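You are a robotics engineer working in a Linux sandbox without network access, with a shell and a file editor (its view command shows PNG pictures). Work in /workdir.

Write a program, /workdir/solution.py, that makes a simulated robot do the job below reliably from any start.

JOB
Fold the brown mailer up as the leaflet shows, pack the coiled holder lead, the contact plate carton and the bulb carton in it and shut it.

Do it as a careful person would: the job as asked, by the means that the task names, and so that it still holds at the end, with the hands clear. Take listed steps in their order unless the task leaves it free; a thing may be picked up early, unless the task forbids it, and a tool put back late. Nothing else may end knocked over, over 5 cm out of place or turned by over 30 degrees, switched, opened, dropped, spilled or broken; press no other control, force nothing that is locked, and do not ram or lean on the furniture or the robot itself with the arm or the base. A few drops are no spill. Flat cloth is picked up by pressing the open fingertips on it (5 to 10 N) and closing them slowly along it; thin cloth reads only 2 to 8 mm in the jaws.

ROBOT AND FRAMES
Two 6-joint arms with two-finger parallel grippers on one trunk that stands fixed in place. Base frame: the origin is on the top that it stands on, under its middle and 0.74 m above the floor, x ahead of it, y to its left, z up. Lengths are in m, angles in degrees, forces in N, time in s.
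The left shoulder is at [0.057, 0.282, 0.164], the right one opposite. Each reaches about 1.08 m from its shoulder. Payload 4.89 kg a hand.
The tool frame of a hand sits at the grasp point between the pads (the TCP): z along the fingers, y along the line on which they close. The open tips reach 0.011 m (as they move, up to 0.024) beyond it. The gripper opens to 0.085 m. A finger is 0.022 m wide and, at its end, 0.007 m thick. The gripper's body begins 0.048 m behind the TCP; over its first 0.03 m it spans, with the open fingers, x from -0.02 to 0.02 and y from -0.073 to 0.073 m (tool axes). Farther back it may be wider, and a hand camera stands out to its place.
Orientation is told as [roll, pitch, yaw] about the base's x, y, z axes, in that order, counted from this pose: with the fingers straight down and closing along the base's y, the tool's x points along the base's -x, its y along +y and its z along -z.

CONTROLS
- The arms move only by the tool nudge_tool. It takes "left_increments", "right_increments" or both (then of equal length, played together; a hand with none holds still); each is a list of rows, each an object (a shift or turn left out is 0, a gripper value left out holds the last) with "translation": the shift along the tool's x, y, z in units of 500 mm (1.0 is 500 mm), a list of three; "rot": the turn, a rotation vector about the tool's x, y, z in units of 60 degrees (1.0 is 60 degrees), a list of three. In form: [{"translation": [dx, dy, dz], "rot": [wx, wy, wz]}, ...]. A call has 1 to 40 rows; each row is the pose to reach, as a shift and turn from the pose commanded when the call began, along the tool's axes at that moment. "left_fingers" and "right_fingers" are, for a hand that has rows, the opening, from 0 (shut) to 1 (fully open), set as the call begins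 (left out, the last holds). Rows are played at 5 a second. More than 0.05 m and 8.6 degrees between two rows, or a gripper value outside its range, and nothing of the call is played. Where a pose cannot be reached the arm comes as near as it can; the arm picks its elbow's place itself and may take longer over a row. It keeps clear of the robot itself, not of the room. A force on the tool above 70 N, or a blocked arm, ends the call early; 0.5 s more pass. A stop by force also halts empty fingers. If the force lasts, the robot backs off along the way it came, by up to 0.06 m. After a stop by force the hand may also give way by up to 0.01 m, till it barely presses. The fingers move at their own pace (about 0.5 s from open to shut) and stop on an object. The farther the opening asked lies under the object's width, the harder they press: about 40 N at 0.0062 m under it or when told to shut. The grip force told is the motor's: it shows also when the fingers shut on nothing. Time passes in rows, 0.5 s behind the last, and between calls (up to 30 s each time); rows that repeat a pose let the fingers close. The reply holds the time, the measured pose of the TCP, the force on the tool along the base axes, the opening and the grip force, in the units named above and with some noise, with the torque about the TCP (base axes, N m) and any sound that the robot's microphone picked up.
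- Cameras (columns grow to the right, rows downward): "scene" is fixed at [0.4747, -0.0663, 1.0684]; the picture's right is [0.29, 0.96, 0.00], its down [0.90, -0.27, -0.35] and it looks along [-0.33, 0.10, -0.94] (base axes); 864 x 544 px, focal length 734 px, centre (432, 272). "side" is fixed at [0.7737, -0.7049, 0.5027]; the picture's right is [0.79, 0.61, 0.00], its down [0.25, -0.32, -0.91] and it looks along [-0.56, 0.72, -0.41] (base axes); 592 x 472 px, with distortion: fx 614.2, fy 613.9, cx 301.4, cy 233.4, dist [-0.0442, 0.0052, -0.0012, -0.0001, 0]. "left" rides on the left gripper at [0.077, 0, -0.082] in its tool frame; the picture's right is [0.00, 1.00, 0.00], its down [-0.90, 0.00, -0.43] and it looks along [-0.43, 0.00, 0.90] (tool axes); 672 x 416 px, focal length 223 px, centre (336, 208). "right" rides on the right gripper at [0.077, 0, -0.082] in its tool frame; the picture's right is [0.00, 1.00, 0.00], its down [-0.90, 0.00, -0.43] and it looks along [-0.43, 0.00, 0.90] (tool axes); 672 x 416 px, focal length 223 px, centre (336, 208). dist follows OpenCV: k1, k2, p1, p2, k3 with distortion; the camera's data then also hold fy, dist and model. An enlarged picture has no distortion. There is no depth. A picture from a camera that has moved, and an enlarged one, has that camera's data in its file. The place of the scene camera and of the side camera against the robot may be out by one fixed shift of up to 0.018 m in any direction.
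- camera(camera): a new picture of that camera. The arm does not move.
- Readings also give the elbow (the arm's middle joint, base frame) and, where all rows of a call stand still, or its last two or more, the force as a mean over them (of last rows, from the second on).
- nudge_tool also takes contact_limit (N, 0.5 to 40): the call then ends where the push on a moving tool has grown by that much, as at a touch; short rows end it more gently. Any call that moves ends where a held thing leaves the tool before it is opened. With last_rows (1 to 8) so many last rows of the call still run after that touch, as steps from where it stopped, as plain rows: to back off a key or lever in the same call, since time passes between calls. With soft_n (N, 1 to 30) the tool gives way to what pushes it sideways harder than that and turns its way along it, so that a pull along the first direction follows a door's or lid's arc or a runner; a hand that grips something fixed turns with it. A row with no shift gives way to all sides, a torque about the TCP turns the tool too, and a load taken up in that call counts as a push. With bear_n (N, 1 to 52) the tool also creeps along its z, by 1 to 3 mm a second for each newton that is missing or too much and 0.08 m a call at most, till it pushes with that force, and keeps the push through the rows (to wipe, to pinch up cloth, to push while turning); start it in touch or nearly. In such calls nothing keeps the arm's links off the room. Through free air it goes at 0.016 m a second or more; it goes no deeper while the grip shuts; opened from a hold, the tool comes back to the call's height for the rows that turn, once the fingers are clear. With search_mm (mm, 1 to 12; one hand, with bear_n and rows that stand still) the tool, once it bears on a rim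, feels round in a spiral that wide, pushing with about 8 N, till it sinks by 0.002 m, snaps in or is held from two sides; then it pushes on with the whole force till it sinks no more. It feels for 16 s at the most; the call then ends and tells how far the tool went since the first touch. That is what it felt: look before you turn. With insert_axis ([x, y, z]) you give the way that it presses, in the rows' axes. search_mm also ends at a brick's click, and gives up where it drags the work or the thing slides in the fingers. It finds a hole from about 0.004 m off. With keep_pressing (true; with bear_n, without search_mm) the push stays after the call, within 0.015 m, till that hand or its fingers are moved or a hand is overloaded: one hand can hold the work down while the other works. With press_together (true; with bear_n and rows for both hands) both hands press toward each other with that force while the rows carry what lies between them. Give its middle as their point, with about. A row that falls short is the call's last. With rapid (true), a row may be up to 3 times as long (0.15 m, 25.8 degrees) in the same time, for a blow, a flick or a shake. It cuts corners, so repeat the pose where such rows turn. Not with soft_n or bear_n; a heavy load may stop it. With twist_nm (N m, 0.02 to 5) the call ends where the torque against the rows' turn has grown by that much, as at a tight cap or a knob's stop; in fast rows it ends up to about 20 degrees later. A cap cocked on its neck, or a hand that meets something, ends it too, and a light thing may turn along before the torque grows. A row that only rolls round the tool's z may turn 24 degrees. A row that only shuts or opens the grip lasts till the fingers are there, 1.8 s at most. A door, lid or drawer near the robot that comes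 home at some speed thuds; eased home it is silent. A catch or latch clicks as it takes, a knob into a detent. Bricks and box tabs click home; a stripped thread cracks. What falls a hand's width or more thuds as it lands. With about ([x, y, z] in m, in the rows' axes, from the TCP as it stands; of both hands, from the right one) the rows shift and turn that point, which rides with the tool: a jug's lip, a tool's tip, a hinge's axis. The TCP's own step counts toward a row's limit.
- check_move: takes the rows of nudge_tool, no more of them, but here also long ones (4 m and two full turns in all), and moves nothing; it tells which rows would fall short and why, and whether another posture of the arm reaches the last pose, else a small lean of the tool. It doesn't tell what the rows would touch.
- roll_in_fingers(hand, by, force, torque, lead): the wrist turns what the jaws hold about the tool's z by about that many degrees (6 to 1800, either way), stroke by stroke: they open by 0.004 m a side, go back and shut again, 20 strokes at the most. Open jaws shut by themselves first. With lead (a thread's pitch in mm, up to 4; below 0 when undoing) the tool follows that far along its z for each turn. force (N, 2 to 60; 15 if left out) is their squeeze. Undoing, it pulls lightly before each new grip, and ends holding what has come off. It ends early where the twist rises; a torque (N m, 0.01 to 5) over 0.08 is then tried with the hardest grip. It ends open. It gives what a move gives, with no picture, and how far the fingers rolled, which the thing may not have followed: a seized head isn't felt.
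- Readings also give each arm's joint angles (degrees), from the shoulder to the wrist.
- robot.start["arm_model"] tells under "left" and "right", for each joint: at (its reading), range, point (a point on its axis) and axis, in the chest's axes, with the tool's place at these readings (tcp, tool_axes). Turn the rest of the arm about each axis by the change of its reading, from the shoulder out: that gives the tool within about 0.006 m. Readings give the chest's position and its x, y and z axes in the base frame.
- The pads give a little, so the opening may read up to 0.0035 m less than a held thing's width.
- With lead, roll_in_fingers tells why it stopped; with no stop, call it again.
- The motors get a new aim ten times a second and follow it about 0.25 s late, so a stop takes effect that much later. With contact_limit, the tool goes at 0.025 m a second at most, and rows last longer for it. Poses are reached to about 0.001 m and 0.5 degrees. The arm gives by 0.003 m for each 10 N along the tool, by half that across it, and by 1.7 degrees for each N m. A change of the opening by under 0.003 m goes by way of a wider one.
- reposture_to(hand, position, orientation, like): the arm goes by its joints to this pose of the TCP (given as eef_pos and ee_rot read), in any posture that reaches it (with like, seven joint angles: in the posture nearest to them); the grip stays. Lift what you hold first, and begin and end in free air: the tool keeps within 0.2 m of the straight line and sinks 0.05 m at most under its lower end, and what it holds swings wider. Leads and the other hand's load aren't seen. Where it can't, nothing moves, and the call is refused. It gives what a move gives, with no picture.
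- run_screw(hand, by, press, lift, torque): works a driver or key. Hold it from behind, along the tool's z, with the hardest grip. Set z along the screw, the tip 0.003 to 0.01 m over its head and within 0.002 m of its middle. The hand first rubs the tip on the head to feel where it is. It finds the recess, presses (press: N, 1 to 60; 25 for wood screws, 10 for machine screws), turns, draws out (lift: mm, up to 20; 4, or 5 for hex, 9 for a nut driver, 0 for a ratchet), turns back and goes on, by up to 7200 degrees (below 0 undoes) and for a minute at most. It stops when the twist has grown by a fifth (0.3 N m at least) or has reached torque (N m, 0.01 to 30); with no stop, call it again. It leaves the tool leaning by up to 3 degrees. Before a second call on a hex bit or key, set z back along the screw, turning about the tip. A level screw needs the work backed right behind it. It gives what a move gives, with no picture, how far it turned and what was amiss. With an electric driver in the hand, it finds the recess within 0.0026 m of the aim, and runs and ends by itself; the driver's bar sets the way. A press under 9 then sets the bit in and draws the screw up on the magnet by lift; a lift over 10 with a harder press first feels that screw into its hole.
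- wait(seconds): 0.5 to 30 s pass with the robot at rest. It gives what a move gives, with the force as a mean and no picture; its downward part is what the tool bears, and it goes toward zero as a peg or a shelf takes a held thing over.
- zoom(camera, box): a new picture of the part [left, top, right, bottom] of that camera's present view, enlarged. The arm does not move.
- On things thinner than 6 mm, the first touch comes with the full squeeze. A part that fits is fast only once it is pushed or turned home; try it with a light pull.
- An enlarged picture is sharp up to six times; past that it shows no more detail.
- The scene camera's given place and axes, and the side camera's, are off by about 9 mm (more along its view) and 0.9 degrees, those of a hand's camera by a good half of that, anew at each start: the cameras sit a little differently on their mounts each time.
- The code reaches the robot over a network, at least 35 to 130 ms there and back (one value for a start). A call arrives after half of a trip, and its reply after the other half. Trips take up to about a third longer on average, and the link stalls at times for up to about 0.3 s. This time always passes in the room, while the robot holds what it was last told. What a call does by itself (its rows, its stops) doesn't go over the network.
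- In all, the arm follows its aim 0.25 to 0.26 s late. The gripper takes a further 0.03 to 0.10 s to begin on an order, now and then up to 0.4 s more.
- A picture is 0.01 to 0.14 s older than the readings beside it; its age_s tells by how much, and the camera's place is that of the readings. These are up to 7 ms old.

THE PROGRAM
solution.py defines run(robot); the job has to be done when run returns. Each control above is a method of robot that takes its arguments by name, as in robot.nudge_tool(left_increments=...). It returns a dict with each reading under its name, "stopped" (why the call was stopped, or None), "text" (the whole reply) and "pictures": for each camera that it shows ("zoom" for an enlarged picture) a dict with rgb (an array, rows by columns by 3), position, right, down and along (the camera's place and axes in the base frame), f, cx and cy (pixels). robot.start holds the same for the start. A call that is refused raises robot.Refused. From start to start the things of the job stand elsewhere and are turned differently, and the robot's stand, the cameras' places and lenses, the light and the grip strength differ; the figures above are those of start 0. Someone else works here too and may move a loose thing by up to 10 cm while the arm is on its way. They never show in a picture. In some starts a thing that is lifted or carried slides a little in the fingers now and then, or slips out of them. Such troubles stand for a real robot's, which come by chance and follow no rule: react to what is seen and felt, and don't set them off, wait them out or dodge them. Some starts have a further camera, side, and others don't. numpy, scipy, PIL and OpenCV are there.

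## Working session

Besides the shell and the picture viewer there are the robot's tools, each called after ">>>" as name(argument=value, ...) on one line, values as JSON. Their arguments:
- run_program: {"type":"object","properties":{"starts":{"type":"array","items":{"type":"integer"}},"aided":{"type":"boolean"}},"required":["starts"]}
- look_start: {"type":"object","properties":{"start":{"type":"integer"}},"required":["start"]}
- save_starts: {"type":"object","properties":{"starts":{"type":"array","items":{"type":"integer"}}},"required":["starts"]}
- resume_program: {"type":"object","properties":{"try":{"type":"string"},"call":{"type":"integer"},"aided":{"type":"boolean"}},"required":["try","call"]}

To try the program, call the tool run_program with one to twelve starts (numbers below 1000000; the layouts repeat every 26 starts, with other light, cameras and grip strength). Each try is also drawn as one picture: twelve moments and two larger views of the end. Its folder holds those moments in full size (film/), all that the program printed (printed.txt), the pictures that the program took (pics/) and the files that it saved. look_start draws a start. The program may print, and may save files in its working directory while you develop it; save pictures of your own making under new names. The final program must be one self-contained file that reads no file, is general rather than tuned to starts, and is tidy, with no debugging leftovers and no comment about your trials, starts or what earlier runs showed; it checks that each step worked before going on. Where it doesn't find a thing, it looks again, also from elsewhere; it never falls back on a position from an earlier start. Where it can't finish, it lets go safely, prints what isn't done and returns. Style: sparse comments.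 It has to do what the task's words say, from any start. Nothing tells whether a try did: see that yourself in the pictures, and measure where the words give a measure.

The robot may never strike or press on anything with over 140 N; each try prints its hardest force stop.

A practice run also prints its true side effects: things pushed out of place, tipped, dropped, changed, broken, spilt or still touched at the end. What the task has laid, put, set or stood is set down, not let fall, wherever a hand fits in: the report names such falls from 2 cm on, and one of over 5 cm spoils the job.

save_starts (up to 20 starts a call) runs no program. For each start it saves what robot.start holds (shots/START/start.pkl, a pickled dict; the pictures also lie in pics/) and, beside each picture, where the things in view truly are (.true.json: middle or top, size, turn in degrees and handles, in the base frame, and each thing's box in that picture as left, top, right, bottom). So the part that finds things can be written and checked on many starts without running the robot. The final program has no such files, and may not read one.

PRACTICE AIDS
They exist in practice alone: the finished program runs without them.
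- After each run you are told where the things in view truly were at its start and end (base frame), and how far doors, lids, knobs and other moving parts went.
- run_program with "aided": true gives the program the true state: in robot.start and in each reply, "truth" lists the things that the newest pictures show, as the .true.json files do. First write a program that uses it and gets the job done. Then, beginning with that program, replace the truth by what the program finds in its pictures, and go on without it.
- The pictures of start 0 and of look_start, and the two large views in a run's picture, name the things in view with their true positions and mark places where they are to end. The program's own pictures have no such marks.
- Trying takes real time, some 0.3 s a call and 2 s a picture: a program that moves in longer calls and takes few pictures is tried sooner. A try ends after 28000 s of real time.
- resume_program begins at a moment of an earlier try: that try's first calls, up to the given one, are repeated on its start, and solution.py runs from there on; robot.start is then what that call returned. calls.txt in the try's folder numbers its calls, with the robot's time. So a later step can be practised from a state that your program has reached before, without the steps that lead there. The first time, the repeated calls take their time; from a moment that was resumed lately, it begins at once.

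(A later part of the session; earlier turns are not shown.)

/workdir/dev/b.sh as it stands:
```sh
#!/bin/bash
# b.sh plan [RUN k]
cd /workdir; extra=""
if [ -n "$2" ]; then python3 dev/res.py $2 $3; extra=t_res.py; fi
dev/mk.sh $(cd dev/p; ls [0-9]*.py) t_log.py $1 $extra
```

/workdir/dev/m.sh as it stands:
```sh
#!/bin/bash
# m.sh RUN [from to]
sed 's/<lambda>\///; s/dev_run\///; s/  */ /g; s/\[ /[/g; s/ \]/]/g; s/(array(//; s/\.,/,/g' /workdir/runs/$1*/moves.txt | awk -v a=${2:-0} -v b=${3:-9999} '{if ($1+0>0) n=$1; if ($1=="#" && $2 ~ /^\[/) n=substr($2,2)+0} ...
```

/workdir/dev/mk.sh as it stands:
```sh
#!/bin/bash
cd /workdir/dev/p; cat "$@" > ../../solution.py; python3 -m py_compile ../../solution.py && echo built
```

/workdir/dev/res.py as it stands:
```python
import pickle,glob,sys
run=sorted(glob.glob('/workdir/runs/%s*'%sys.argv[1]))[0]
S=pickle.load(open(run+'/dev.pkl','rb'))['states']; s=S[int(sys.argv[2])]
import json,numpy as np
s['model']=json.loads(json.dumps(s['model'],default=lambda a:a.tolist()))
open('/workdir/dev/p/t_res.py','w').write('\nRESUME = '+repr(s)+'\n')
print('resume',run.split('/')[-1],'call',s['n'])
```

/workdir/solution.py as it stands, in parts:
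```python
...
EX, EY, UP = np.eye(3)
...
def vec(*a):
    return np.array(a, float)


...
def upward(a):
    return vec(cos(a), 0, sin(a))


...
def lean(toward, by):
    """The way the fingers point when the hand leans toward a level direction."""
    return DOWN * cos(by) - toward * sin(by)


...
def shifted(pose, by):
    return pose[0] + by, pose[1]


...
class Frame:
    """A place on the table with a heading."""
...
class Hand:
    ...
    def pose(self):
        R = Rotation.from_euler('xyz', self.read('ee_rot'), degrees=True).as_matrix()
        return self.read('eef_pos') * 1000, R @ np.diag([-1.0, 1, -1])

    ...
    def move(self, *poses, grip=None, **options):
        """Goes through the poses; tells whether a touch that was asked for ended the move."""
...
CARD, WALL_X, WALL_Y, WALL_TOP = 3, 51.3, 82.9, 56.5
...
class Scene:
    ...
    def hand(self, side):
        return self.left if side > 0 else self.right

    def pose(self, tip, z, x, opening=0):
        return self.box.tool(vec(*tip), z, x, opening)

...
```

>>> run_program(starts=[14,16,17,19,20,21], aided=true)

```text
start 14: the program ran to its end; ended at 766 s after 437 calls; force stops 0; side effects: none; picture: runs/072_start14/film.png
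truly, at the start (base frame, m): brown mailer middle [0.237, -0.002, 0.002], turned 117.0 degrees; coiled holder lead middle [0.094, -0.273, 0.009], turned 113.0 degrees; brown mailer inside top [0.233, -0.004, 0.003], turned 117.0 degrees; contact plate carton middle [0.098, 0.234, 0.01], turned -46.0 degrees; bulb carton middle [0.261, 0.217, 0.014], turned -17.0 degrees; brown mailer left front ear middle [0.352, -0.059, 0.002], turned to -0.0 degrees (shut 90.0, open 0.0); brown mailer left inner wall middle [0.314, -0.156, 0.002], turned to -0.0 degrees (shut 90.0, open 0.0); brown mailer left wall top middle [0.301, -0.129, 0.002], turned to -0.0 degrees (shut 90.0, open 0.0); brown mailer left outer wall middle [0.287, -0.101, 0.002], turned to -0.0 degrees (shut 90.0, open 0.0); brown mailer front wall middle [0.307, 0.033, 0.002], turned to 0.0 degrees (shut 90.0, open 0.0)
truly, at the end (base frame, m): brown mailer middle [0.269, 0.002, 0.002], turned 90.0 degrees; brown mailer right wall top middle [0.268, 0.082, 0.057], turned to 90.7 degrees (shut 90.0, open 0.0); brown mailer right front ear middle [0.3, 0.082, 0.03], turned to 89.4 degrees (shut 90.0, open 0.0); brown mailer left wall top middle [0.269, -0.079, 0.057], turned to 88.2 degrees (shut 90.0, open 0.0); brown mailer left front ear middle [0.301, -0.078, 0.03], turned to 89.5 degrees (shut 90.0, open 0.0); brown mailer right outer wall middle [0.268, 0.085, 0.029], turned to 89.5 degrees (shut 90.0, open 0.0); brown mailer right inner wall middle [0.268, 0.078, 0.03], turned to 88.5 degrees (shut 90.0, open 0.0); brown mailer left outer wall middle [0.269, -0.082, 0.029], turned to 89.5 degrees (shut 90.0, open 0.0); brown mailer right lid wing middle [0.266, 0.073, 0.035], turned to 92.9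 degrees (shut 90.0, open 0.0); brown mailer left inner wall middle [0.269, -0.075, 0.03], turned to 91.0 degrees (shut 90.0, open 0.0); brown mailer left lid wing middle [0.267, -0.07, 0.035], turned to 92.3 degrees (shut 90.0, open 0.0); brown mailer front wall middle [0.323, 0.002, 0.029], turned to 84.0 degrees (shut 90.0, open 0.0); brown mailer tuck flap middle [0.317, 0.002, 0.029], turned to 86.8 degrees (shut 90.0, open 0.0); brown mailer lid middle [0.267, 0.002, 0.055], turned to 92.3 degrees (shut 90.0, open 0.0); brown mailer back wall middle [0.217, 0.001, 0.029], turned to 89.7 degrees (shut 90.0, open 0.0); red banded flat plug middle [0.285, -0.645, 0.008], turned 90.0 degrees
truly, parts that move: brown mailer left front ear turns from 90 (shut) to 0 (open) degrees: -0 at the start, -13.6 to 172 on the way, 89.5 at the end; brown mailer left inner wall turns from 90 (shut) to 0 (open) degrees: -0 at the start, -0 to 121.1 on the way, 91 at the end; brown mailer left wall top turns from 90 (shut) to 0 (open) degrees: -0 at the start, -0 to 92.3 on the way, 88.2 at the end; brown mailer left outer wall turns from 90 (shut) to 0 (open) degrees: -0 at the start, -2.4 to 91 on the way, 89.5 at the end; brown mailer front wall turns from 90 (shut) to 0 (open) degrees: 0 at the start, 0 to 143 on the way, 84 at the end; brown mailer left back ear turns from 90 (shut) to 0 (open) degrees: 0 at the start, -4.8 to 159.2 on the way, 89.4 at the end; brown mailer left lid wing turns from 90 (shut) to 0 (open) degrees: 0 at the start, -8.6 to 169.1 on the way, 92.3 at the end; brown mailer back wall turns from 90 (shut) to 0 (open) degrees: -0 at the start, -0 to 138.5 on the way, 89.7 at the end
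DONE 433

start 16: the program ran to its end; ended at 726 s after 389 calls; force stops 0; side effects: none; picture: runs/072_start16/film.png
truly, at the start (base frame, m): brown mailer middle [0.157, -0.097, 0.002], turned 67.0 degrees; coiled holder lead middle [0.29, -0.326, 0.009], turned -149.0 degrees; brown mailer inside top [0.154, -0.095, 0.003], turned 67.0 degrees; contact plate carton middle [0.094, 0.285, 0.01], turned -87.0 degrees; bulb carton middle [0.112, 0.203, 0.014], turned -55.0 degrees
truly, at the end (base frame, m): brown mailer middle [0.277, 0.004, 0.002], turned 86.0 degrees; contact plate carton middle [0.272, 0.051, 0.013], turned 3.0 degrees; bulb carton middle [0.275, 0.013, 0.017], turned -3.0 degrees; brown mailer right wall top middle [0.283, 0.084, 0.056], turned to 91.5 degrees (shut 90.0, open 0.0); brown mailer left wall top middle [0.272, -0.076, 0.057], turned to 88.3 degrees (shut 90.0, open 0.0); brown mailer right lid wing middle [0.282, 0.074, 0.051], turned to 94.8 degrees (shut 90.0, open 0.0); brown mailer right outer wall middle [0.283, 0.087, 0.029], turned to 89.5 degrees (shut 90.0, open 0.0); brown mailer left front ear middle [0.302, -0.078, 0.028], turned to 90.0 degrees (shut 90.0, open 0.0); brown mailer right inner wall middle [0.282, 0.08, 0.03], turned to 87.7 degrees (shut 90.0, open 0.0); brown mailer left lid wing middle [0.273, -0.066, 0.051], turned to 95.2 degrees (shut 90.0, open 0.0); brown mailer left outer wall middle [0.272, -0.08, 0.029], turned to 89.5 degrees (shut 90.0, open 0.0); brown mailer left inner wall middle [0.272, -0.073, 0.03], turned to 90.9 degrees (shut 90.0, open 0.0); brown mailer tuck flap middle [0.323, 0.001, 0.06], turned to 97.1 degrees (shut 90.0, open 0.0); brown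 mailer lid middle [0.271, 0.004, 0.07], turned to 76.6 degrees (shut 90.0, open 0.0); brown mailer front wall middle [0.329, 0.0, 0.029], turned to 88.8 degrees (shut 90.0, open 0.0); brown mailer back wall middle [0.225, 0.007, 0.029], turned to 87.3 degrees (shut 90.0, open 0.0)
truly, parts that move: brown mailer left front ear turns from 90 (shut) to 0 (open) degrees: -0 at the start, -16.1 to 172 on the way, 90 at the end; brown mailer front wall turns from 90 (shut) to 0 (open) degrees: 0 at the start, 0 to 143.7 on the way, 88.8 at the end; brown mailer right front ear turns from 90 (shut) to 0 (open) degrees: -0 at the start, -16.1 to 171.1 on the way, 89.4 at the end; brown mailer left outer wall turns from 90 (shut) to 0 (open) degrees: -0 at the start, -1.4 to 91 on the way, 89.5 at the end; brown mailer left wall top turns from 90 (shut) to 0 (open) degrees: -0 at the start, -0.7 to 91.8 on the way, 88.3 at the end; brown mailer left inner wall turns from 90 (shut) to 0 (open) degrees: -0 at the start, -0.2 to 118.5 on the way, 90.9 at the end; brown mailer right outer wall turns from 90 (shut) to 0 (open) degrees: -0 at the start, -0 to 90.8 on the way, 89.5 at the end; brown mailer left back ear turns from 90 (shut) to 0 (open) degrees: 0 at the start, -6.3 to 162.6 on the way, 89.9 at the end
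DONE 385

start 17: the program ran to its end; ended at 738 s after 408 calls; force stops 0; side effects: none; picture: runs/072_start17/film.png
truly, at the start (base frame, m): brown mailer middle [0.236, 0.009, 0.002], turned 81.0 degrees; coiled holder lead middle [0.071, -0.294, 0.009], turned -32.0 degrees; brown mailer inside top [0.233, 0.009, 0.003], turned 81.0 degrees; contact plate carton middle [-0.006, 0.239, 0.01], turned -70.0 degrees; bulb carton middle [0.228, 0.289, 0.014], turned 49.0 degrees; brown mailer front wall middle [0.314, -0.004, 0.002], turned to 0.0 degrees (shut 90.0, open 0.0); brown mailer left front ear middle [0.297, -0.104, 0.002], turned to -0.0 degrees (shut 90.0, open 0.0); brown mailer right front ear middle [0.329, 0.098, 0.002], turned to -0.0 degrees (shut 90.0, open 0.0); brown mailer left outer wall middle [0.219, -0.101, 0.002], turned to -0.0 degrees (shut 90.0, open 0.0)
truly, at the end (base frame, m): brown mailer middle [0.272, 0.003, 0.002], turned 90.0 degrees; brown mailer right wall top middle [0.272, 0.083, 0.056], turned to 91.9 degrees (shut 90.0, open 0.0); brown mailer left wall top middle [0.272, -0.077, 0.057], turned to 90.8 degrees (shut 90.0, open 0.0); brown mailer right outer wall middle [0.272, 0.086, 0.029], turned to 89.5 degrees (shut 90.0, open 0.0); brown mailer right inner wall middle [0.272, 0.079, 0.03], turned to 87.4 degrees (shut 90.0, open 0.0); brown mailer left outer wall middle [0.272, -0.081, 0.029], turned to 89.5 degrees (shut 90.0, open 0.0); brown mailer right lid wing middle [0.267, 0.074, 0.034], turned to 93.6 degrees (shut 90.0, open 0.0); brown mailer left inner wall middle [0.272, -0.074, 0.03], turned to 88.4 degrees (shut 90.0, open 0.0); brown mailer left lid wing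 middle [0.267, -0.068, 0.034], turned to 93.9 degrees (shut 90.0, open 0.0); brown mailer front wall middle [0.324, 0.003, 0.029], turned to 89.0 degrees (shut 90.0, open 0.0); brown mailer tuck flap middle [0.319, 0.003, 0.028], turned to 83.6 degrees (shut 90.0, open 0.0); brown mailer lid middle [0.267, 0.003, 0.054], turned to 95.4 degrees (shut 90.0, open 0.0); brown mailer back wall middle [0.219, 0.003, 0.029], turned to 87.2 degrees (shut 90.0, open 0.0); red banded flat plug middle [0.285, -0.645, 0.008], turned 90.0 degrees
truly, parts that move: brown mailer front wall turns from 90 (shut) to 0 (open) degrees: 0 at the start, 0 to 143.5 on the way, 89 at the end; brown mailer left front ear turns from 90 (shut) to 0 (open) degrees: -0 at the start, -14.7 to 171.8 on the way, 89.4 at the end; brown mailer right front ear turns from 90 (shut) to 0 (open) degrees: -0 at the start, -14.7 to 172 on the way, 89.4 at the end; brown mailer left outer wall turns from 90 (shut) to 0 (open) degrees: -0 at the start, -1.8 to 91 on the way, 89.5 at the end; brown mailer left inner wall turns from 90 (shut) to 0 (open) degrees: -0 at the start, -0 to 109.8 on the way, 88.4 at the end; brown mailer left wall top turns from 90 (shut) to 0 (open) degrees: -0 at the start, -0 to 95.2 on the way, 90.8 at the end; brown mailer left back ear turns from 90 (shut) to 0 (open) degrees: 0 at the start, -5.8 to 161.1 on the way, 89.4 at the end; brown mailer back wall turns from 90 (shut) to 0 (open) degrees: -0 at the start, -0 to 139.3 on the way, 87.2 at the end
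DONE 404

start 19: the program ran to its end; ended at 688 s after 379 calls; force stops 0; side effects: none; picture: runs/072_start19/film.png
truly, at the start (base frame, m): brown mailer middle [0.154, -0.021, 0.002], turned 98.0 degrees; coiled holder lead middle [0.28, -0.42, 0.009], turned 103.0 degrees; brown mailer inside top [0.15, -0.022, 0.003], turned 98.0 degrees; contact plate carton middle [0.186, 0.32, 0.01], turned -48.0 degrees; bulb carton middle [0.148, 0.235, 0.014], turned -94.0 degrees; brown mailer left front ear middle [0.245, -0.112, 0.002], turned to -0.0 degrees (shut 90.0, open 0.0)
truly, at the end (base frame, m): brown mailer middle [0.273, 0.003, 0.002], turned 90.0 degrees; brown mailer right wall top middle [0.273, 0.083, 0.056], turned to 92.9 degrees (shut 90.0, open 0.0); brown mailer left wall top middle [0.272, -0.077, 0.057], turned to 89.7 degrees (shut 90.0, open 0.0); brown mailer right outer wall middle [0.273, 0.087, 0.029], turned to 89.5 degrees (shut 90.0, open 0.0); brown mailer left front ear middle [0.302, -0.077, 0.028], turned to 90.0 degrees (shut 90.0, open 0.0); brown mailer right inner wall middle [0.273, 0.08, 0.03], turned to 86.4 degrees (shut 90.0, open 0.0); brown mailer right lid wing middle [0.272, 0.075, 0.036], turned to 92.0 degrees (shut 90.0, open 0.0); brown mailer left outer wall middle [0.272, -0.08, 0.029], turned to 89.5 degrees (shut 90.0, open 0.0); brown mailer left inner wall middle [0.272, -0.073, 0.03], turned to 89.5 degrees (shut 90.0, open 0.0); brown mailer left lid wing middle [0.271, -0.068, 0.036], turned to 93.2 degrees (shut 90.0, open 0.0); brown mailer tuck flap middle [0.321, 0.003, 0.032], turned to 88.9 degrees (shut 90.0, open 0.0); brown mailer front wall middle [0.325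, 0.003, 0.029], turned to 88.4 degrees (shut 90.0, open 0.0); brown mailer lid middle [0.271, 0.003, 0.056], turned to 90.5 degrees (shut 90.0, open 0.0); brown mailer back wall middle [0.221, 0.003, 0.029], turned to 90.1 degrees (shut 90.0, open 0.0)
truly, parts that move: brown mailer left front ear turns from 90 (shut) to 0 (open) degrees: -0 at the start, -14.6 to 170.3 on the way, 90 at the end; brown mailer left inner wall turns from 90 (shut) to 0 (open) degrees: -0 at the start, -1.1 to 109.5 on the way, 89.5 at the end; brown mailer left wall top turns from 90 (shut) to 0 (open) degrees: -0 at the start, -1.7 to 93.5 on the way, 89.7 at the end; brown mailer left outer wall turns from 90 (shut) to 0 (open) degrees: -0 at the start, -2.4 to 90.9 on the way, 89.5 at the end; brown mailer front wall turns from 90 (shut) to 0 (open) degrees: 0 at the start, 0 to 143.4 on the way, 88.4 at the end; brown mailer left back ear turns from 90 (shut) to 0 (open) degrees: 0 at the start, -8 to 159.3 on the way, 89.9 at the end; brown mailer back wall turns from 90 (shut) to 0 (open) degrees: -0 at the start, -0.1 to 141.1 on the way, 90.1 at the end; brown mailer left lid wing turns from 90 (shut) to 0 (open) degrees: 0 at the start, -7.4 to 172 on the way, 93.2 at the end
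DONE 375

start 20: the program ran to its end; ended at 756 s after 427 calls; force stops 0; side effects: none; picture: runs/072_start20/film.png
truly, at the start (base frame, m): brown mailer middle [0.15, 0.029, 0.002], turned 104.0 degrees; coiled holder lead middle [0.234, -0.251, 0.009], turned -91.0 degrees; brown mailer inside top [0.146, 0.028, 0.003], turned 104.0 degrees; contact plate carton middle [0.033, 0.265, 0.01], turned -37.0 degrees; bulb carton middle [0.227, 0.288, 0.014], turned 102.0 degrees; brown mailer left front ear middle [0.25, -0.052, 0.002], turned to -0.0 degrees (shut 90.0, open 0.0); brown mailer front wall middle [0.227, 0.048, 0.002], turned to 0.0 degrees (shut 90.0, open 0.0)
truly, at the end (base frame, m): brown mailer middle [0.269, 0.003, 0.002], turned 90.0 degrees; brown mailer right wall top middle [0.269, 0.083, 0.056], turned to 91.2 degrees (shut 90.0, open 0.0); brown mailer left wall top middle [0.269, -0.077, 0.057], turned to 88.2 degrees (shut 90.0, open 0.0); brown mailer right front ear middle [0.3, 0.083, 0.03], turned to 89.5 degrees (shut 90.0, open 0.0); brown mailer left front ear middle [0.301, -0.077, 0.03], turned to 89.4 degrees (shut 90.0, open 0.0); brown mailer right outer wall middle [0.269, 0.087, 0.029], turned to 89.5 degrees (shut 90.0, open 0.0); brown mailer left outer wall middle [0.269, -0.081, 0.029], turned to 89.5 degrees (shut 90.0, open 0.0); brown mailer right inner wall middle [0.269, 0.079, 0.03], turned to 88.1 degrees (shut 90.0, open 0.0); brown mailer right lid wing middle [0.268, 0.074, 0.035], turned to 92.8 degrees (shut 90.0, open 0.0); brown mailer left inner wall middle [0.269, -0.073, 0.03], turned to 91.0 degrees (shut 90.0, open 0.0); brown mailer left lid wing middle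 [0.269, -0.067, 0.035], turned to 94.5 degrees (shut 90.0, open 0.0); brown mailer front wall middle [0.323, 0.003, 0.029], turned to 84.9 degrees (shut 90.0, open 0.0); brown mailer tuck flap middle [0.318, 0.003, 0.029], turned to 88.5 degrees (shut 90.0, open 0.0); brown mailer lid middle [0.269, 0.003, 0.055], turned to 90.9 degrees (shut 90.0, open 0.0); brown mailer back wall middle [0.218, 0.003, 0.029], turned to 91.4 degrees (shut 90.0, open 0.0); red banded flat plug middle [0.285, -0.645, 0.008], turned 90.0 degrees
truly, parts that move: brown mailer left front ear turns from 90 (shut) to 0 (open) degrees: -0 at the start, -12.5 to 169.8 on the way, 89.4 at the end; brown mailer front wall turns from 90 (shut) to 0 (open) degrees: 0 at the start, 0 to 142.4 on the way, 84.9 at the end; brown mailer left inner wall turns from 90 (shut) to 0 (open) degrees: -0 at the start, -0.3 to 118.6 on the way, 91 at the end; brown mailer left wall top turns from 90 (shut) to 0 (open) degrees: -0 at the start, -0.9 to 92.4 on the way, 88.2 at the end; brown mailer left outer wall turns from 90 (shut) to 0 (open) degrees: -0 at the start, -2.5 to 90.9 on the way, 89.5 at the end; brown mailer left back ear turns from 90 (shut) to 0 (open) degrees: 0 at the start, -7 to 163.5 on the way, 89.4 at the end; brown mailer left lid wing turns from 90 (shut) to 0 (open) degrees: 0 at the start, -9.8 to 170.5 on the way, 94.5 at the end; brown mailer back wall turns from 90 (shut) to 0 (open) degrees: -0 at the start, -0 to 139.8 on the way, 91.4 at the end
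DONE 423

start 21: the program ran to its end; ended at 694 s after 370 calls; force stops 0; side effects: none; picture: runs/072_start21/film.png
truly, at the start (base frame, m): brown mailer middle [0.221, 0.004, 0.002], turned 120.0 degrees; coiled holder lead middle [0.213, -0.301, 0.009], turned -172.0 degrees; brown mailer inside top [0.217, 0.002, 0.003], turned 120.0 degrees; contact plate carton middle [0.169, 0.25, 0.01], turned 167.0 degrees; bulb carton middle [0.069, 0.242, 0.014], turned 91.0 degrees; brown mailer left front ear middle [0.34, -0.045, 0.002], turned to -0.0 degrees (shut 90.0, open 0.0); brown mailer left inner wall middle [0.308, -0.144, 0.002], turned to -0.0 degrees (shut 90.0, open 0.0); brown mailer left wall top middle [0.293, -0.118, 0.002], turned to -0.0 degrees (shut 90.0, open 0.0); brown mailer left outer wall middle [0.277, -0.092, 0.002], turned to -0.0 degrees (shut 90.0, open 0.0); brown mailer front wall middle [0.289, 0.044, 0.002], turned to 0.0 degrees (shut 90.0, open 0.0); brown mailer left back ear middle [0.206, -0.124, 0.002], turned to 0.0 degrees (shut 90.0, open 0.0); brown mailer right front ear middle [0.236, 0.131, 0.002], turned to -0.0 degrees (shut 90.0, open 0.0)
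truly, at the end (base frame, m): brown mailer middle [0.271, 0.001, 0.002], turned 91.0 degrees; brown mailer left wall top middle [0.272, -0.079, 0.057], turned to 90.1 degrees (shut 90.0, open 0.0); brown mailer right wall top middle [0.27, 0.081, 0.056], turned to 91.2 degrees (shut 90.0, open 0.0); brown mailer left front ear middle [0.304, -0.078, 0.029], turned to 89.7 degrees (shut 90.0, open 0.0); brown mailer right front ear middle [0.301, 0.082, 0.029], turned to 89.4 degrees (shut 90.0, open 0.0); brown mailer left outer wall middle [0.272, -0.082, 0.029], turned to 89.5 degrees (shut 90.0, open 0.0); brown mailer right outer wall middle [0.27, 0.085, 0.029], turned to 89.5 degrees (shut 90.0, open 0.0); brown mailer left inner wall middle [0.272, -0.075, 0.03], turned to 89.2 degrees (shut 90.0, open 0.0); brown mailer right inner wall middle [0.27, 0.078, 0.03], turned to 88.0 degrees (shut 90.0, open 0.0); brown mailer left lid wing middle [0.27, -0.07, 0.034], turned to 92.7 degrees (shut 90.0, open 0.0); brown mailer right lid wing middle [0.268, 0.072, 0.034], turned to 94.5 degrees (shut 90.0, open 0.0); brown mailer front wall middle [0.325, 0.002, 0.029], turned to 85.1 degrees (shut 90.0, open 0.0); brown mailer lid middle [0.27, 0.001, 0.054], turned to 92.5 degrees (shut 90.0, open 0.0); brown mailer tuck flap middle [0.32, 0.002, 0.028], turned to 86.8 degrees (shut 90.0, open 0.0); brown mailer back wall middle [0.22, 0.0, 0.029], turned to 90.1 degrees (shut 90.0, open 0.0); red banded flat plug middle [0.285, -0.645, 0.008], turned 90.0 degrees
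truly, parts that move: brown mailer left front ear turns from 90 (shut) to 0 (open) degrees: -0 at the start, -14.7 to 165.7 on the way, 89.7 at the end; brown mailer left inner wall turns from 90 (shut) to 0 (open) degrees: -0 at the start, -0 to 109.6 on the way, 89.2 at the end; brown mailer left wall top turns from 90 (shut) to 0 (open) degrees: -0 at the start, -0 to 93.9 on the way, 90.1 at the end; brown mailer left outer wall turns from 90 (shut) to 0 (open) degrees: -0 at the start, -2.1 to 90.8 on the way, 89.5 at the end; brown mailer front wall turns from 90 (shut) to 0 (open) degrees: 0 at the start, 0 to 143.5 on the way, 85.1 at the end; brown mailer left back ear turns from 90 (shut) to 0 (open) degrees: 0 at the start, -7.8 to 166.3 on the way, 89.8 at the end; brown mailer right front ear turns from 90 (shut) to 0 (open) degrees: -0 at the start, -14.7 to 171.6 on the way, 89.4 at the end; brown mailer left lid wing turns from 90 (shut) to 0 (open) degrees: 0 at the start, -11.1 to 169.1 on the way, 92.7 at the end
DONE 366
```

```bash
cd /workdir
W=190 dev/m.sh 072_start16 358 400 | grep -v "^check"; grep "== 13" runs/072_start16/log.txt; grep -h "held thing" -A1 runs/072*/moves.txt | grep "pack\|park"
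```

```text
# [358] fit r2 [269. 0.6 0.2] d [-1. -0.6 0.5] agree 0.95 [0.2 0.1 0.1] front=88 back=85 lid=-3 wing+=93 wing-=95 fe-=90 be-=90 fe+=90 be+=90
# true [0.27, 0.001, 0.002] 0.0 lw=95 lt=88 lo=90 li=91 lfe=89 lbe=89 lid=-3 F=90 B=84 rw=95
359 shut/steady r [4.8 -88.2 64.2] F[-0.3 -0.9 0.] o60.0 g0
360 steady/press r [5.7 -86.9 57.] F[-0.8 -0.5 6.5] o60.9 g1
361 steady/press r [6. -86.9 56.6] F[-1.2 -0.4 14.5] o61.2 g4
362 steady/press r [6. -86.7 56.6] F[-0.9 -0.9 16.3] o61.5 g5
363 bend_tuck/fly l [-72.3 9.4 228.4] F[-0.2 1.4 0.4] o44.7 g0 r [5.9 -86.8 56.3] F[-1.3 -1.1 16.5] o61.5 g5
364 shut/bend_tuck l [-72.5 10.5 174.4] F[0.3 0.5 0.6] o44.7 g0 r [5.9 -86.8 56.3] F[-1. -1.3 15.5] o61.5 g5
365 bend_tuck/pinch l [-72.5 9.5 172.9] F[2. 0.7 0.4] o3.3 g17 r [5.9 -86.8 56.3] F[-1.1 -0.7 16.5] o61.5 g5
366 shut/bend_tuck l [-58.1 9.9 165.8] F[0.9 0.8 0.6] o3.3 g17 r [5.8 -86.9 56.3] F[0.3 -1. 15.] o61.5 g4
367 shut/bend_tuck l [-57.2 10.1 166.5] F[-0.1 0.4 -0.1] o30.1 g0 r [5.8 -86.8 56.3] F[-0.9 -0.7 16.1] o61.5 g4
368 shut/bend_tuck l [-13.6 10.9 240.7] F[-1.5 -0.6 0.4] o30.1 g0 r [5.9 -86.9 56.3] F[0.1 -1.1 16.6] o61.5 g5
369 lower_lid/fly l [-46.6 9.6 196.7] F[1.1 0.6 -0.4] o80.5 g0 r [5.8 -86.8 56.3] F[-0.7 -0.5 15.9] o61.5 g5
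370 shut/lower_lid l [61. 10.1 114.1] F[-1.5 0.6 1.5] o81.1 g1 r [5.9 -86.9 56.2] F[-0.6 0.4 15.6] o61.5 g4
371 shut/lower_lid l [53.6 9.7 113.9] F[-1.1 -0.9 1.2] o65.3 g1 r [5.9 -86.9 56.2] F[-1.4 -0.1 15.9] o61.5 g5
372 shut/lower_lid l [46.5 9.6 112.] F[-0.7 -0.1 0.6] o51.1 g1 r [5.9 -86.9 56.2] F[-0.9 -0.9 15.6] o61.5 g5
373 shut/lower_lid l [38.2 10.7 110.1] F[-0.1 0. 1.9] o33.1 g0 r [5.9 -86.9 56.2] F[-1.8 -0.2 15.3] o61.5 g5
374 shut/lower_lid l [18.3 9.7 93.1] F[4.7 -1.4 3.6] o33.7 g2 r [5.9 -86.8 56.2] F[-1.1 -1.1 16.3] o61.5 g5
375 shut/lower_lid l [25.5 9.6 72.7] F[3. -0.6 2.1] o33.8 g2 r [5.8 -86.8 56.2] F[-1.1 0.1 16.4] o61.5 g5
376 shut/lower_lid l [33.8 9.4 79.1] F[-0. -0.6 0.7] o41.4 g0 r [5.9 -86.8 56.2] F[-1.4 -0.4 15.7] o61.5 g5
377 shut/lower_lid l [38.2 9.5 63.5] F[0.5 2. 11.9] o46.8 g8 r [6.6 -87.4 55.4] F[2.5 0.3 11.6] o61.0 g3
378 shut/lower_lid l [37.9 9.8 61.7] F[1.8 -0.1 6.7] o47.1 g5 r [6.2 -87.4 55.4] F[1.5 -0.7 12.2] o62.1 g4
# [379] STOP stopped in row 3 (left hand): the held thing left the tool; the commanded pose is now the 
379 shut/lower_lid l [34.4 10.4 87.3] F[-0.1 0. 0.6] o42.9 g0
380 shut/lower_lid l [36.4 9.7 132.5] F[-0.2 0.5 -0.3] o42.4 g0
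381 shut/rest l [80.7 265.2 149.] F[0.1 0.3 -0.3] o85.2 g0
382 shut/release r [4.9 -109.4 121.9] F[-0.3 0.5 0.5] o60.1 g0
383 release/rest r [78.8 -266.1 149.2] F[0.1 -0. 0.6] o84.8 g0
# [385] fit r2 [276.8 3.7 -3.9] d [7.8 3.1 -4.1] agree 0.86 [0.1 0.2 0.1] front=89 back=87 lid=92 wing+=93 wing-=93 fe-=90 be-=90 fe+=90 be+=90 tuck=85
# true [0.277, 0.004, 0.002] -4.0 rt=92 rfe=89 lt=88 rw=95 ro=90 lfe=90 ri=88 lw=95 lo=90 rbe=89 li=91
# [385] out ['lid'] card/table [0. 179.]
# [385] out ['lid'] card/table [9. 97.]
# [385] out ['tuck'] card/table [0. 18.]
# [385] out ['tuck'] card/table [0. 17.]
#END B=87 F=89 lfe=90 li=91 lw=95 lo=90 lt=88 lid=77 rbe=89 rfe=89 ri=88 rw=95 ro=90 rt=92 tuck flap=97
== 13 shut the lid at call 355
```

```bash
cd /workdir; ls runs/072_start16/film runs/072_start16/pics | tail -32 | tr '\n' ' '; cat dev/mont.py
```

```text
375_right.json 375_right.png 376_left.json 376_left.png 380_left.json 380_left.png 386_left.json 386_left.png 387_right.json 387_right.png 395_left.json 395_left.png 396_right.json 396_right.png 397_left.json 397_left.png 400_left.json 400_left.png 401_right.json 401_right.png 429_left.json 429_left.png 430_right.json 430_right.png 431_scene.json 431_scene.png 432_side.json 432_side.png 433_left.json 433_left.png 434_right.json 434_right.png import cv2,numpy as np,glob,sys,os
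# mont.py run pattern cols width [first last]
run=sorted(glob.glob('/workdir/runs/*'))[-1] if sys.argv[1]=='-' else sorted(glob.glob('/workdir/runs/%s*'%sys.argv[1]))[0]
f=[]
for pat in sys.argv[2].split(','):
    f+=glob.glob(run+'/'+(pat if '/' in pat else 'pics/*'+pat+'*')+'.png')
f=[x for x in sorted(f) if not os.path.basename(x).startswith('000')]
cols=int(sys.argv[3]); w=int(sys.argv[4])
if len(sys.argv)>5: f=f[int(sys.argv[5]):int(sys.argv[6]) if len(sys.argv)>6 else None]
im=[]
for x in f:
    i=cv2.imread(x); i=cv2.resize(i,(w,int(i.shape[0]*w/i.shape[1])),interpolation=cv2.INTER_AREA)
    cv2.putText(i,os.path.basename(x)[:-4],(4,16),0,.55,(0,255,255),2); im.append(i)
h=max(i.shape[0] for i in im)
im=[np.vstack([i,np.zeros((h-i.shape[0],w,3),'u1')]) for i in im]
while len(im)%cols: im.append(im[0]*0)
cv2.imwrite('/tmp/a.png',np.vstack([np.hstack(im[r:r+cols]) for r in range(0,len(im),cols)]))
print(run,len(f))
```

```bash
cd /workdir; ls runs/072_start16/pics | grep png | tail -8 | tr '\n' ' '; python3 - <<'E'
import cv2,glob,numpy as np
f=sorted(glob.glob('/workdir/runs/072_start16/pics/*.png'))[-4:]
ims=[]
for x in f:
    i=cv2.imread(x); h,w=i.shape[:2]
    ims.append(cv2.resize(i,(700,int(h*700/w)))[:440])
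ims=[np.vstack([i,np.zeros((440-i.shape[0],700,3),'u1')]) for i in ims]
cv2.imwrite('/tmp/a.png',np.vstack([np.hstack(ims[:2]),np.hstack(ims[2:])]))
E
for r in runs/072_start* runs/06[78]_start*; do echo -n "$(basename $r) "; grep "lower_lid" $r/moves.txt | grep -v "fly" | sed -n '5,9p' | sed 's/ r \[.*//; s/.*lower_lid l //; s/  */ /g' | tr '\n' '|' | cut -c1-230; echo; done | grep F
```

```text
400_left.png 401_right.png 429_left.png 430_right.png 431_scene.png 432_side.png 433_left.png 434_right.png 072_start14 [18.3 10.2 93.4] F[ 3.7 -2.2 3.5] o33.9 g2|[25.1 10.3 72.3] F[3.6 0.9 3.6] o34.8 g2|[33.6 10.2 79.9] F[-0.2 0.6 2.5] o42.2 g0|[37.2 10.7 58.8] F[0.3 0.5 2.6] o42.2 g0|426 shut/lower_lid|
072_start16 [18.3 9.7 93.1] F[ 4.7 -1.4 3.6] o33.7 g2|[25.5 9.6 72.7] F[ 3. -0.6 2.1] o33.8 g2|[33.8 9.4 79.1] F[-0. -0.6 0.7] o41.4 g0|[38.2 9.5 63.5] F[ 0.5 2. 11.9] o46.8 g8|[37.9 9.8 61.7] F[ 1.8 -0.1 6.7] o47.1 g5|
072_start17 [18. 9. 93.8] F[ 4.7 -0. 3.5] o33.8 g2|[24.9 8.9 72.9] F[1.9 1.1 3.2] o34.6 g2|[33.1 9.7 79.3] F[0.8 0.5 2.7] o42.6 g0|[36. 9.4 58. ] F[ 0.2 -0.7 2.7] o42.6 g0|397 shut/lower_lid|
072_start19 [18.7 8.9 94.7] F[ 3.3 -0.5 4. ] o33.5 g2|[25.4 8.9 75.4] F[3.6 0.8 2. ] o33.5 g2|[34.3 9.7 81.8] F[-1. -0.1 3.1] o42.5 g1|[37.7 9.4 60.9] F[0.2 0.2 1.4] o41.9 g0|368 shut/lower_lid|
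072_start20 [19.6 10.3 93.6] F[3.8 0.2 3.2] o34.2 g1|[25.7 10.4 72.6] F[3.3 1.6 2.8] o34.8 g3|[33.7 10.5 79.6] F[-1.3 1.5 3.1] o42.4 g1|[37.2 10.4 58.9] F[ 0.4 -0.1 1.6] o42.4 g0|416 shut/lower_lid|
072_start21 [18.9 10. 94.4] F[4.7 0.9 2.7] o34.2 g2|[24.7 10.1 73.8] F[ 2. -0.7 2. ] o32.0 g5|[34.2 9.1 81. ] F[-0.5 0.2 2.4] o42.8 g0|[37.4 10.9 58.6] F[ 0.4 -0.3 3.1] o42.8 g0|359 shut/lower_lid|
067_start1 [19.1 10.2 93.1] F[ 3.5 -0.6 3.2] o34.3 g2|[25. 9.8 72.6] F[2. 0.7 1. ] o34.0 g1|[33.1 10. 79.2] F[-0.6 0.1 1. ] o42.1 g0|[37.1 10.4 58.8] F[-0.5 -0.9 2.4] o42.0 g0|388 shut/lower_lid|
067_start10 [18.8 8.4 94.3] F[ 4.5 -1.9 2.8] o33.4 g2|[25.5 8.6 73.8] F[3. 1. 0.1] o33.4 g2|[32.8 7.8 80.6] F[-1.3 -0.2 3.3] o42.8 g1|[36.7 8.3 59. ] F[ 1.1 -0.6 1.5] o42.3 g0|399 shut/lower_lid|
067_start13 [19.5 12.1 93.9] F[ 3.3 -2.7 2.5] o33.2 g2|[25.7 11.9 72.7] F[3.3 2.6 2.3] o33.6 g2|[34.1 11.7 79.4] F[ 0.1 -0.1 2.9] o42.2 g0|[37.4 11.9 58.9] F[ 1. -1.4 1.2] o42.2 g0|381 shut/lower_lid|
067_start15 [18.6 9.8 92.9] F[3.8 0.5 2.3] o33.6 g1|[25.6 9.5 73.1] F[3. 0.6 3.7] o34.4 g3|[34. 9.1 78.7] F[0.5 0. 2.2] o42.5 g0|[37.4 11.1 59.2] F[0.8 0.4 1.9] o41.8 g0|426 shut/lower_lid|
067_start4 [19. 9.1 93.6] F[4.3 1.4 3.8] o33.6 g2|[25.5 9.4 73.9] F[ 2.7 -0.3 2. ] o34.0 g2|[33.6 9.2 80.1] F[-2.3 -0.7 2.7] o42.0 g0|[37.3 9.4 59.1] F[-0.5 0. 1. ] o42.0 g0|396 shut/lower_lid|
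067_start7 [18.7 9.4 94.7] F[ 4.3 -0.1 2.1] o33.8 g2|[26.9 9.6 73.2] F[ 3.9 -0. 1.8] o33.8 g1|[34.3 10. 80. ] F[-0.4 0.2 1.4] o41.8 g1|[36.4 9.6 58.8] F[ 1.1 -0.1 1.6] o41.8 g0|382 shut/lower_lid|
068_start12 [18.8 10. 93.9] F[ 3.9 -2.2 2.8] o33.6 g2|[25.5 10. 73.3] F[3.2 0.7 1.9] o33.6 g1|[34.3 9.9 79.3] F[0. 0.9 3.1] o42.3 g1|[36.8 10.9 59. ] F[0.7 0.1 1.4] o42.3 g0|401 shut/lower_lid|
068_start5 [18.7 9.8 92.6] F[3.4 0.8 3.3] o33.4 g2|[25.3 9.7 72.9] F[4. 0.5 1.3] o33.4 g1|[34.8 10.2 79.2] F[ 0.3 -0.2 -0.2] o41.7 g0|[36.6 9.9 58.2] F[-1.1 0.1 1.6] o41.7 g0|352 shut/lower_lid|
068_start9 [18.2 8.5 92.5] F[3.9 0.1 3.1] o33.4 g2|[24.2 8. 72.2] F[ 3.3 -1.2 2.1] o33.9 g3|[33.3 9.4 78.1] F[-0.8 0.2 -0.2] o41.9 g0|[36.8 9. 58.2] F[0.4 0.1 2.7] o41.9 g0|398 shut/lower_lid|
```

View /tmp/a.png

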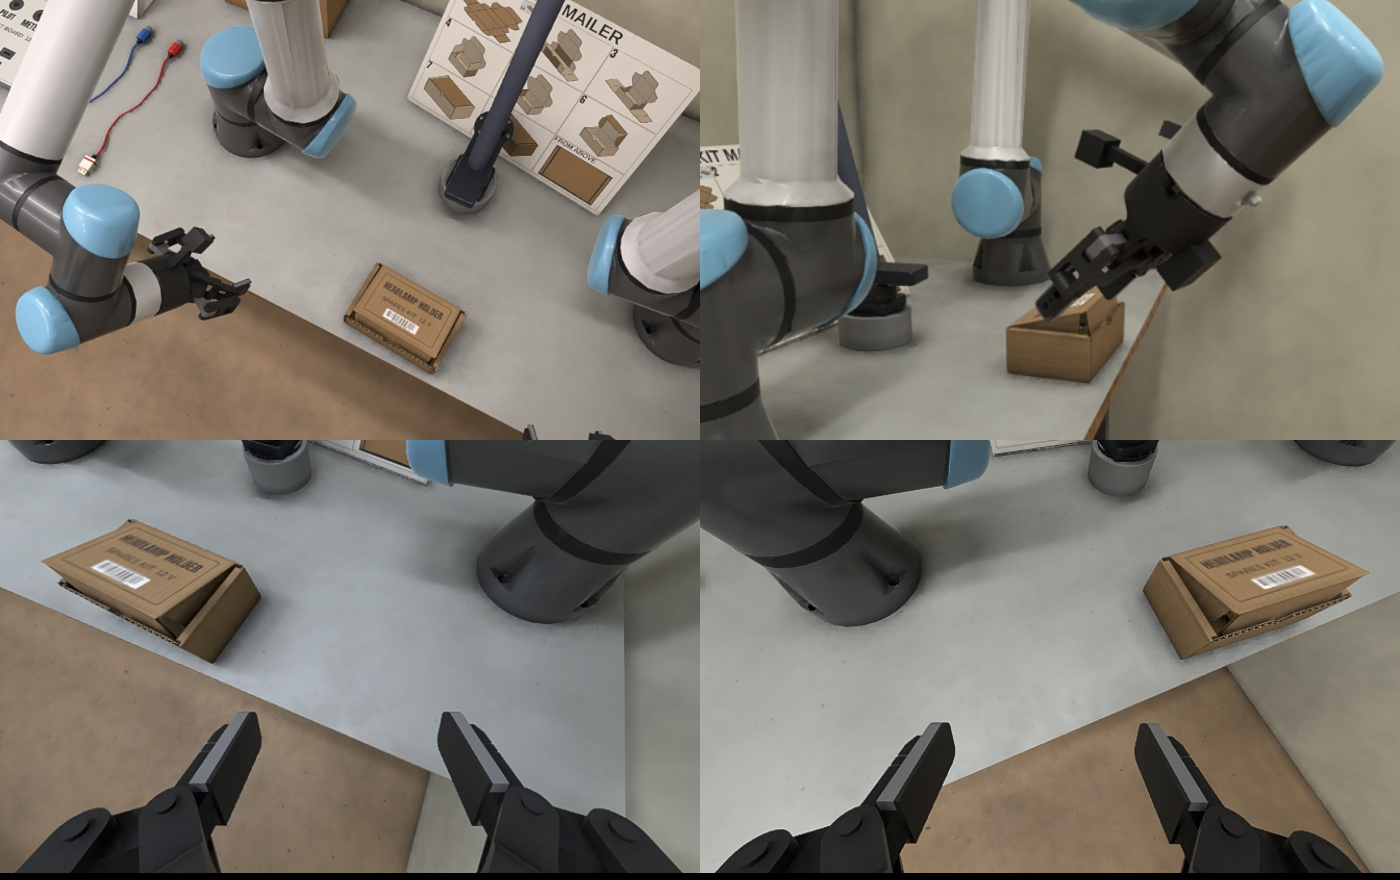

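```bash
cd /workdir; grep "local" runs/072_start*/log.txt | sed 's/  */ /g' | cut -c1-140; W=150 dev/m.sh 072_start16 325 356 | grep -v "^check\|fit\|true \[0"; python3 - <<'E'
import cv2,pickle,numpy as np
S=pickle.load(open('/workdir/runs/072_start16/dev.pkl','rb'))['shots']
L=[s for s in S if 330<s['n']<360]; print([(s['n'],s['hand']) for s in L])
E
```

```text
runs/072_start14/log.txt: [344] spot coile r1 [259.6 -34. 0. ] local [-10.9 -35.5] true (array([259., -35., 12.]), 64.0)
runs/072_start14/log.txt: [364] spot conta l1 [260.2 47. -0.6] local [-10.4 44.7] true (array([260., 45., 13.]), -2.0)
runs/072_start14/log.txt: [401] spot bulb l1 [267.9 17.4 2.8] local [-1.1 15.3] true (array([266., 10., 17.]), 0.0)
runs/072_start16/log.txt: [311] spot coile r1 [257.2 -35.5 0. ] local [-11.8 -36.5] true (array([258., -36., 12.]), -163.0)
runs/072_start16/log.txt: [334] spot conta l1 [261.2 48.4 -0.1] local [-9.1 47.2] true (array([262., 46., 13.]), 1.0)
runs/072_start16/log.txt: [354] spot bulb l1 [265.9 12.3 -0.8] local [-4.2 11.2] true (array([267., 10., 17.]), 1.0)
runs/072_start17/log.txt: [332] spot coile r1 [258.3 -36.4 0. ] local [-13.3 -36.4] true (array([257., -36., 12.]), -94.0)
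runs/072_start17/log.txt: [352] spot conta l1 [262.7 44.3 -1. ] local [-9.1 43.5] true (array([261., 43., 13.]), -1.0)
runs/072_start17/log.txt: [373] spot bulb l1 [267.1 8.4 -2.4] local [-4.7 7.6] true (array([266., 7., 17.]), 0.0)
runs/072_start19/log.txt: [301] spot coile r1 [259.4 -34. 0. ] local [-12. -36.1] true (array([258., -35., 12.]), 103.0)
runs/072_start19/log.txt: [321] spot conta l1 [262.6 44.6 -0.3] local [-8.3 42.4] true (array([262., 43., 13.]), -1.0)
runs/072_start19/log.txt: [343] spot bulb l1 [266.1 11.4 178.7] local [-5.2 9.1] true (array([265., 9., 17.]), 0.0)
runs/072_start20/log.txt: [351] spot coile r1 [255.2 -36.7 0. ] local [-13.5 -37. ] true (array([256., -35., 12.]), -108.0)
runs/072_start20/log.txt: [371] spot conta l1 [260.5 45.2 0.2] local [-8.4 44.1] true (array([261., 44., 13.]), 0.0)
runs/072_start20/log.txt: [391] spot bulb l1 [263.8 5. 2.7] local [-4.9 4. ] true (array([265., 8., 17.]), 180.0)
runs/072_start21/log.txt: [294] spot coile r1 [259.3 -38.4 0. ] local [-11.6 -37.4] true (array([259., -38., 12.]), 174.0)
runs/072_start21/log.txt: [314] spot conta l1 [262.5 38.5 -0. ] local [-7.6 38.4] true (array([263., 42., 13.]), 180.0)
runs/072_start21/log.txt: [334] spot bulb l1 [267.2 1.3 2.5] local [-3.2 1.2] true (array([267., 4., 17.]), -180.0)
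325 put_in/lower l [-12.8 40.9 20.2] F[-0.5 0.1 0.] o31.9 g18
326 put_in/lower l [-12.8 41. 20.2] F[-0.2 0.6 -0.5] o31.9 g18
327 put_in/lower l [-13. 41. 20.] F[-0.1 -0.3 -0.7] o31.9 g18
328 put_in/lower l [-12.9 41. 19.9] F[-0.2 -0.4 -1.2] o31.9 g19
329 put_in/leave l [-12.4 40.8 20.6] F[0.2 0.1 -0.] o39.1 g0
330 put_in/leave l [30.5 15.9 89.8] F[-0.3 -0.1 -0.1] o39.1 g0
331 put_in/look_in l [41.1 -1.4 111.2] F[-0.5 0. -0.1] o59.4 g0
# [334] spot conta l1 [261.2 48.4 -0.1] local [-9.1 47.2] true [262, 46, 13.]), 1.0)
335 look_in/rest l [75.7 265.2 151.3] F[-0. 0.3 -1.1] o85.2 g0
#== 12 pack the bulb carton at call 335
337 put_in/take l [1.4 239.6 97.9] F[0.4 0.1 0.5] o52.6 g0
# [338] spot bulb l1 [236.3 272.1 -41.2] true [235, 270, 14.]), -41.0)
339 put_in/take l [-15. 253.3 64.2] F[-0.1 -0.1 0.1] o52.6 g0
340 put_in/take l [-28.1 264.6 24.1] F[-0. 0.1 -0.7] o52.6 g0
341 put_in/take l [-29.3 265.2 20.4] F[-0.5 -0.4 3.] o27.7 g16
342 put_in/take l [-16.4 254.4 62.4] F[0.2 0. -0.4] o27.7 g17
343 pack/put_in l [23.5 199.8 59.8] F[-0.2 0.3 -0.5] o27.7 g17
346 pack/put_in l [15.6 6.9 81.4] F[-0.9 0. 0.7] o27.7 g17
347 pack/put_in l [4.5 9.3 39.7] F[0.1 -0.4 -0.9] o27.7 g17
348 put_in/lower l [4.4 9.2 23.3] F[0.3 -0.5 1.2] o27.7 g16
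349 put_in/leave l [4.7 9.2 23.9] F[-0.3 0. 0.1] o34.6 g0
350 put_in/leave l [47.3 10.2 97.7] F[-0. -0.2 -0.7] o34.6 g0
351 put_in/look_in l [42. -1.1 110.9] F[-0.1 -0.4 -1.1] o59.8 g0
# [354] spot bulb l1 [265.9 12.3 -0.8] local [-4.2 11.2] true [267, 10, 17.]), 1.0)
355 look_in/rest l [76.5 264.7 150.8] F[0.1 -0.4 0.3] o84.6 g0
#== 13 shut the lid at call 355
356 approach/fly r [5.1 -88.4 100.9] F[-0.3 -0.1 -1.] o60.0 g0
[(332, 'left'), (333, 'right'), (334, 'left'), (338, 'left'), (344, 'left'), (345, 'right'), (352, 'left'), (353, 'right'), (354, 'left'), (357, 'left'), (358, 'right')]
```

```bash
cd /workdir; sed -n 374,379p runs/072_start16/calls.txt; cat > dev/p/t_lid.py <<'E'
PROBE = ('step',)
PROBE_CAMS = ('side', 'scene', 'left')
def dev_plan(job):
    def step():
        self = job; hand, span, lever = self.left, 33, 25
        job.box = Frame(269, 0.6, 0.2)
        def at(slope, tilt, opening, inset=12, hinge=-51):
            pad = vec(hinge, 10, WALL_TOP) + (100.6 - inset) * upward(slope) + 1.5 * upward(slope + 90)
            return self.pose(pad + opening / 2 * upward(-tilt), lean(EX, tilt), EY, opening)
        def clamp(slope, tuck):
            x, _, z = lever * upward(-tuck) + 1.5 * (upward(90 - tuck) - UP)
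            return (slope, math.degrees(math.asin(-z / span)) - slope, span, math.sqrt(span ** 2 - z ** 2) - x, np.interp(tuck, [80, 110], [-51, -56]))
        rest = 42, clamp(19, 114)[3], -54
        for a in (16, 14, 12, 10, 8, 4, 1, -1):
            hand.move(at(a, -6, *rest), at(a, -6, *rest))
        hand.move(at(10, -6, *rest))
        hand.move(shifted(at(10, -6, *rest), 60 * UP))
    return [('lid', step)]
E
dev/b.sh t_lid.py 072_start16 13; sed -i "s/'n': 355/'n': 376/" solution.py
```

```text
374 686.0 s nudge_tool
375 687.4 s nudge_tool
376 689.0 s nudge_tool
377 691.7 s nudge_tool
378 712.3 s wait
379 713.5 s nudge_tool
resume 072_start16 call 355
built
```

>>> resume_program(try="072_start16", call=376, aided=true)

```text
start 16: the program ran to its end; ended at 707 s after 52 calls; force stops 0; side effects: kit box left roll is still touched; picture: runs/073_start16/film.png
truly, at the start (base frame, m): brown mailer middle [0.157, -0.097, 0.002], turned 67.0 degrees; coiled holder lead middle [0.29, -0.326, 0.009], turned -149.0 degrees; brown mailer inside top [0.154, -0.095, 0.003], turned 67.0 degrees; contact plate carton middle [0.094, 0.285, 0.01], turned -87.0 degrees; bulb carton middle [0.112, 0.203, 0.014], turned -55.0 degrees
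truly, at the end (base frame, m): brown mailer middle [0.274, 0.003, 0.002], turned 88.0 degrees; brown mailer left wall top middle [0.272, -0.077, 0.057], turned to 88.2 degrees (shut 90.0, open 0.0); brown mailer left lid wing middle [0.274, -0.067, 0.048], turned to 95.2 degrees (shut 90.0, open 0.0); brown mailer left outer wall middle [0.271, -0.08, 0.029], turned to 89.5 degrees (shut 90.0, open 0.0); brown mailer left inner wall middle [0.272, -0.073, 0.03], turned to 91.1 degrees (shut 90.0, open 0.0); brown mailer lid middle [0.271, 0.003, 0.067], turned to 77.7 degrees (shut 90.0, open 0.0); brown mailer tuck flap middle [0.321, 0.002, 0.053], turned to 98.7 degrees (shut 90.0, open 0.0); brown mailer front wall middle [0.326, 0.002, 0.029], turned to 89.0 degrees (shut 90.0, open 0.0); brown mailer back wall middle [0.222, 0.005, 0.029], turned to 90.3 degrees (shut 90.0, open 0.0); brown mailer right wall top middle [0.276, 0.084, 0.056], turned to 91.5 degrees (shut 90.0, open 0.0); brown mailer right lid wing middle [0.278, 0.074, 0.048], turned to 94.9 degrees (shut 90.0, open 0.0); brown mailer right inner wall middle [0.276, 0.08, 0.03], turned to 87.7 degrees (shut 90.0, open 0.0); brown mailer right outer wall middle [0.276, 0.087, 0.029], turned to 89.5 degrees (shut 90.0, open 0.0)
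truly, parts that move: brown mailer left front ear turns from 90 (shut) to 0 (open) degrees: -0 at the start, -16.1 to 172 on the way, 89.6 at the end; brown mailer front wall turns from 90 (shut) to 0 (open) degrees: 0 at the start, 0 to 143.7 on the way, 89 at the end; brown mailer right front ear turns from 90 (shut) to 0 (open) degrees: -0 at the start, -16.1 to 171.1 on the way, 89.4 at the end; brown mailer left outer wall turns from 90 (shut) to 0 (open) degrees: -0 at the start, -1.4 to 91 on the way, 89.5 at the end; brown mailer left wall top turns from 90 (shut) to 0 (open) degrees: -0 at the start, -0.7 to 91.8 on the way, 88.2 at the end; brown mailer left inner wall turns from 90 (shut) to 0 (open) degrees: -0 at the start, -0.2 to 118.5 on the way, 91.1 at the end; brown mailer right outer wall turns from 90 (shut) to 0 (open) degrees: -0 at the start, -0 to 90.8 on the way, 89.5 at the end; brown mailer left back ear turns from 90 (shut) to 0 (open) degrees: 0 at the start, -6.3 to 162.6 on the way, 89.6 at the end
DONE 424
```

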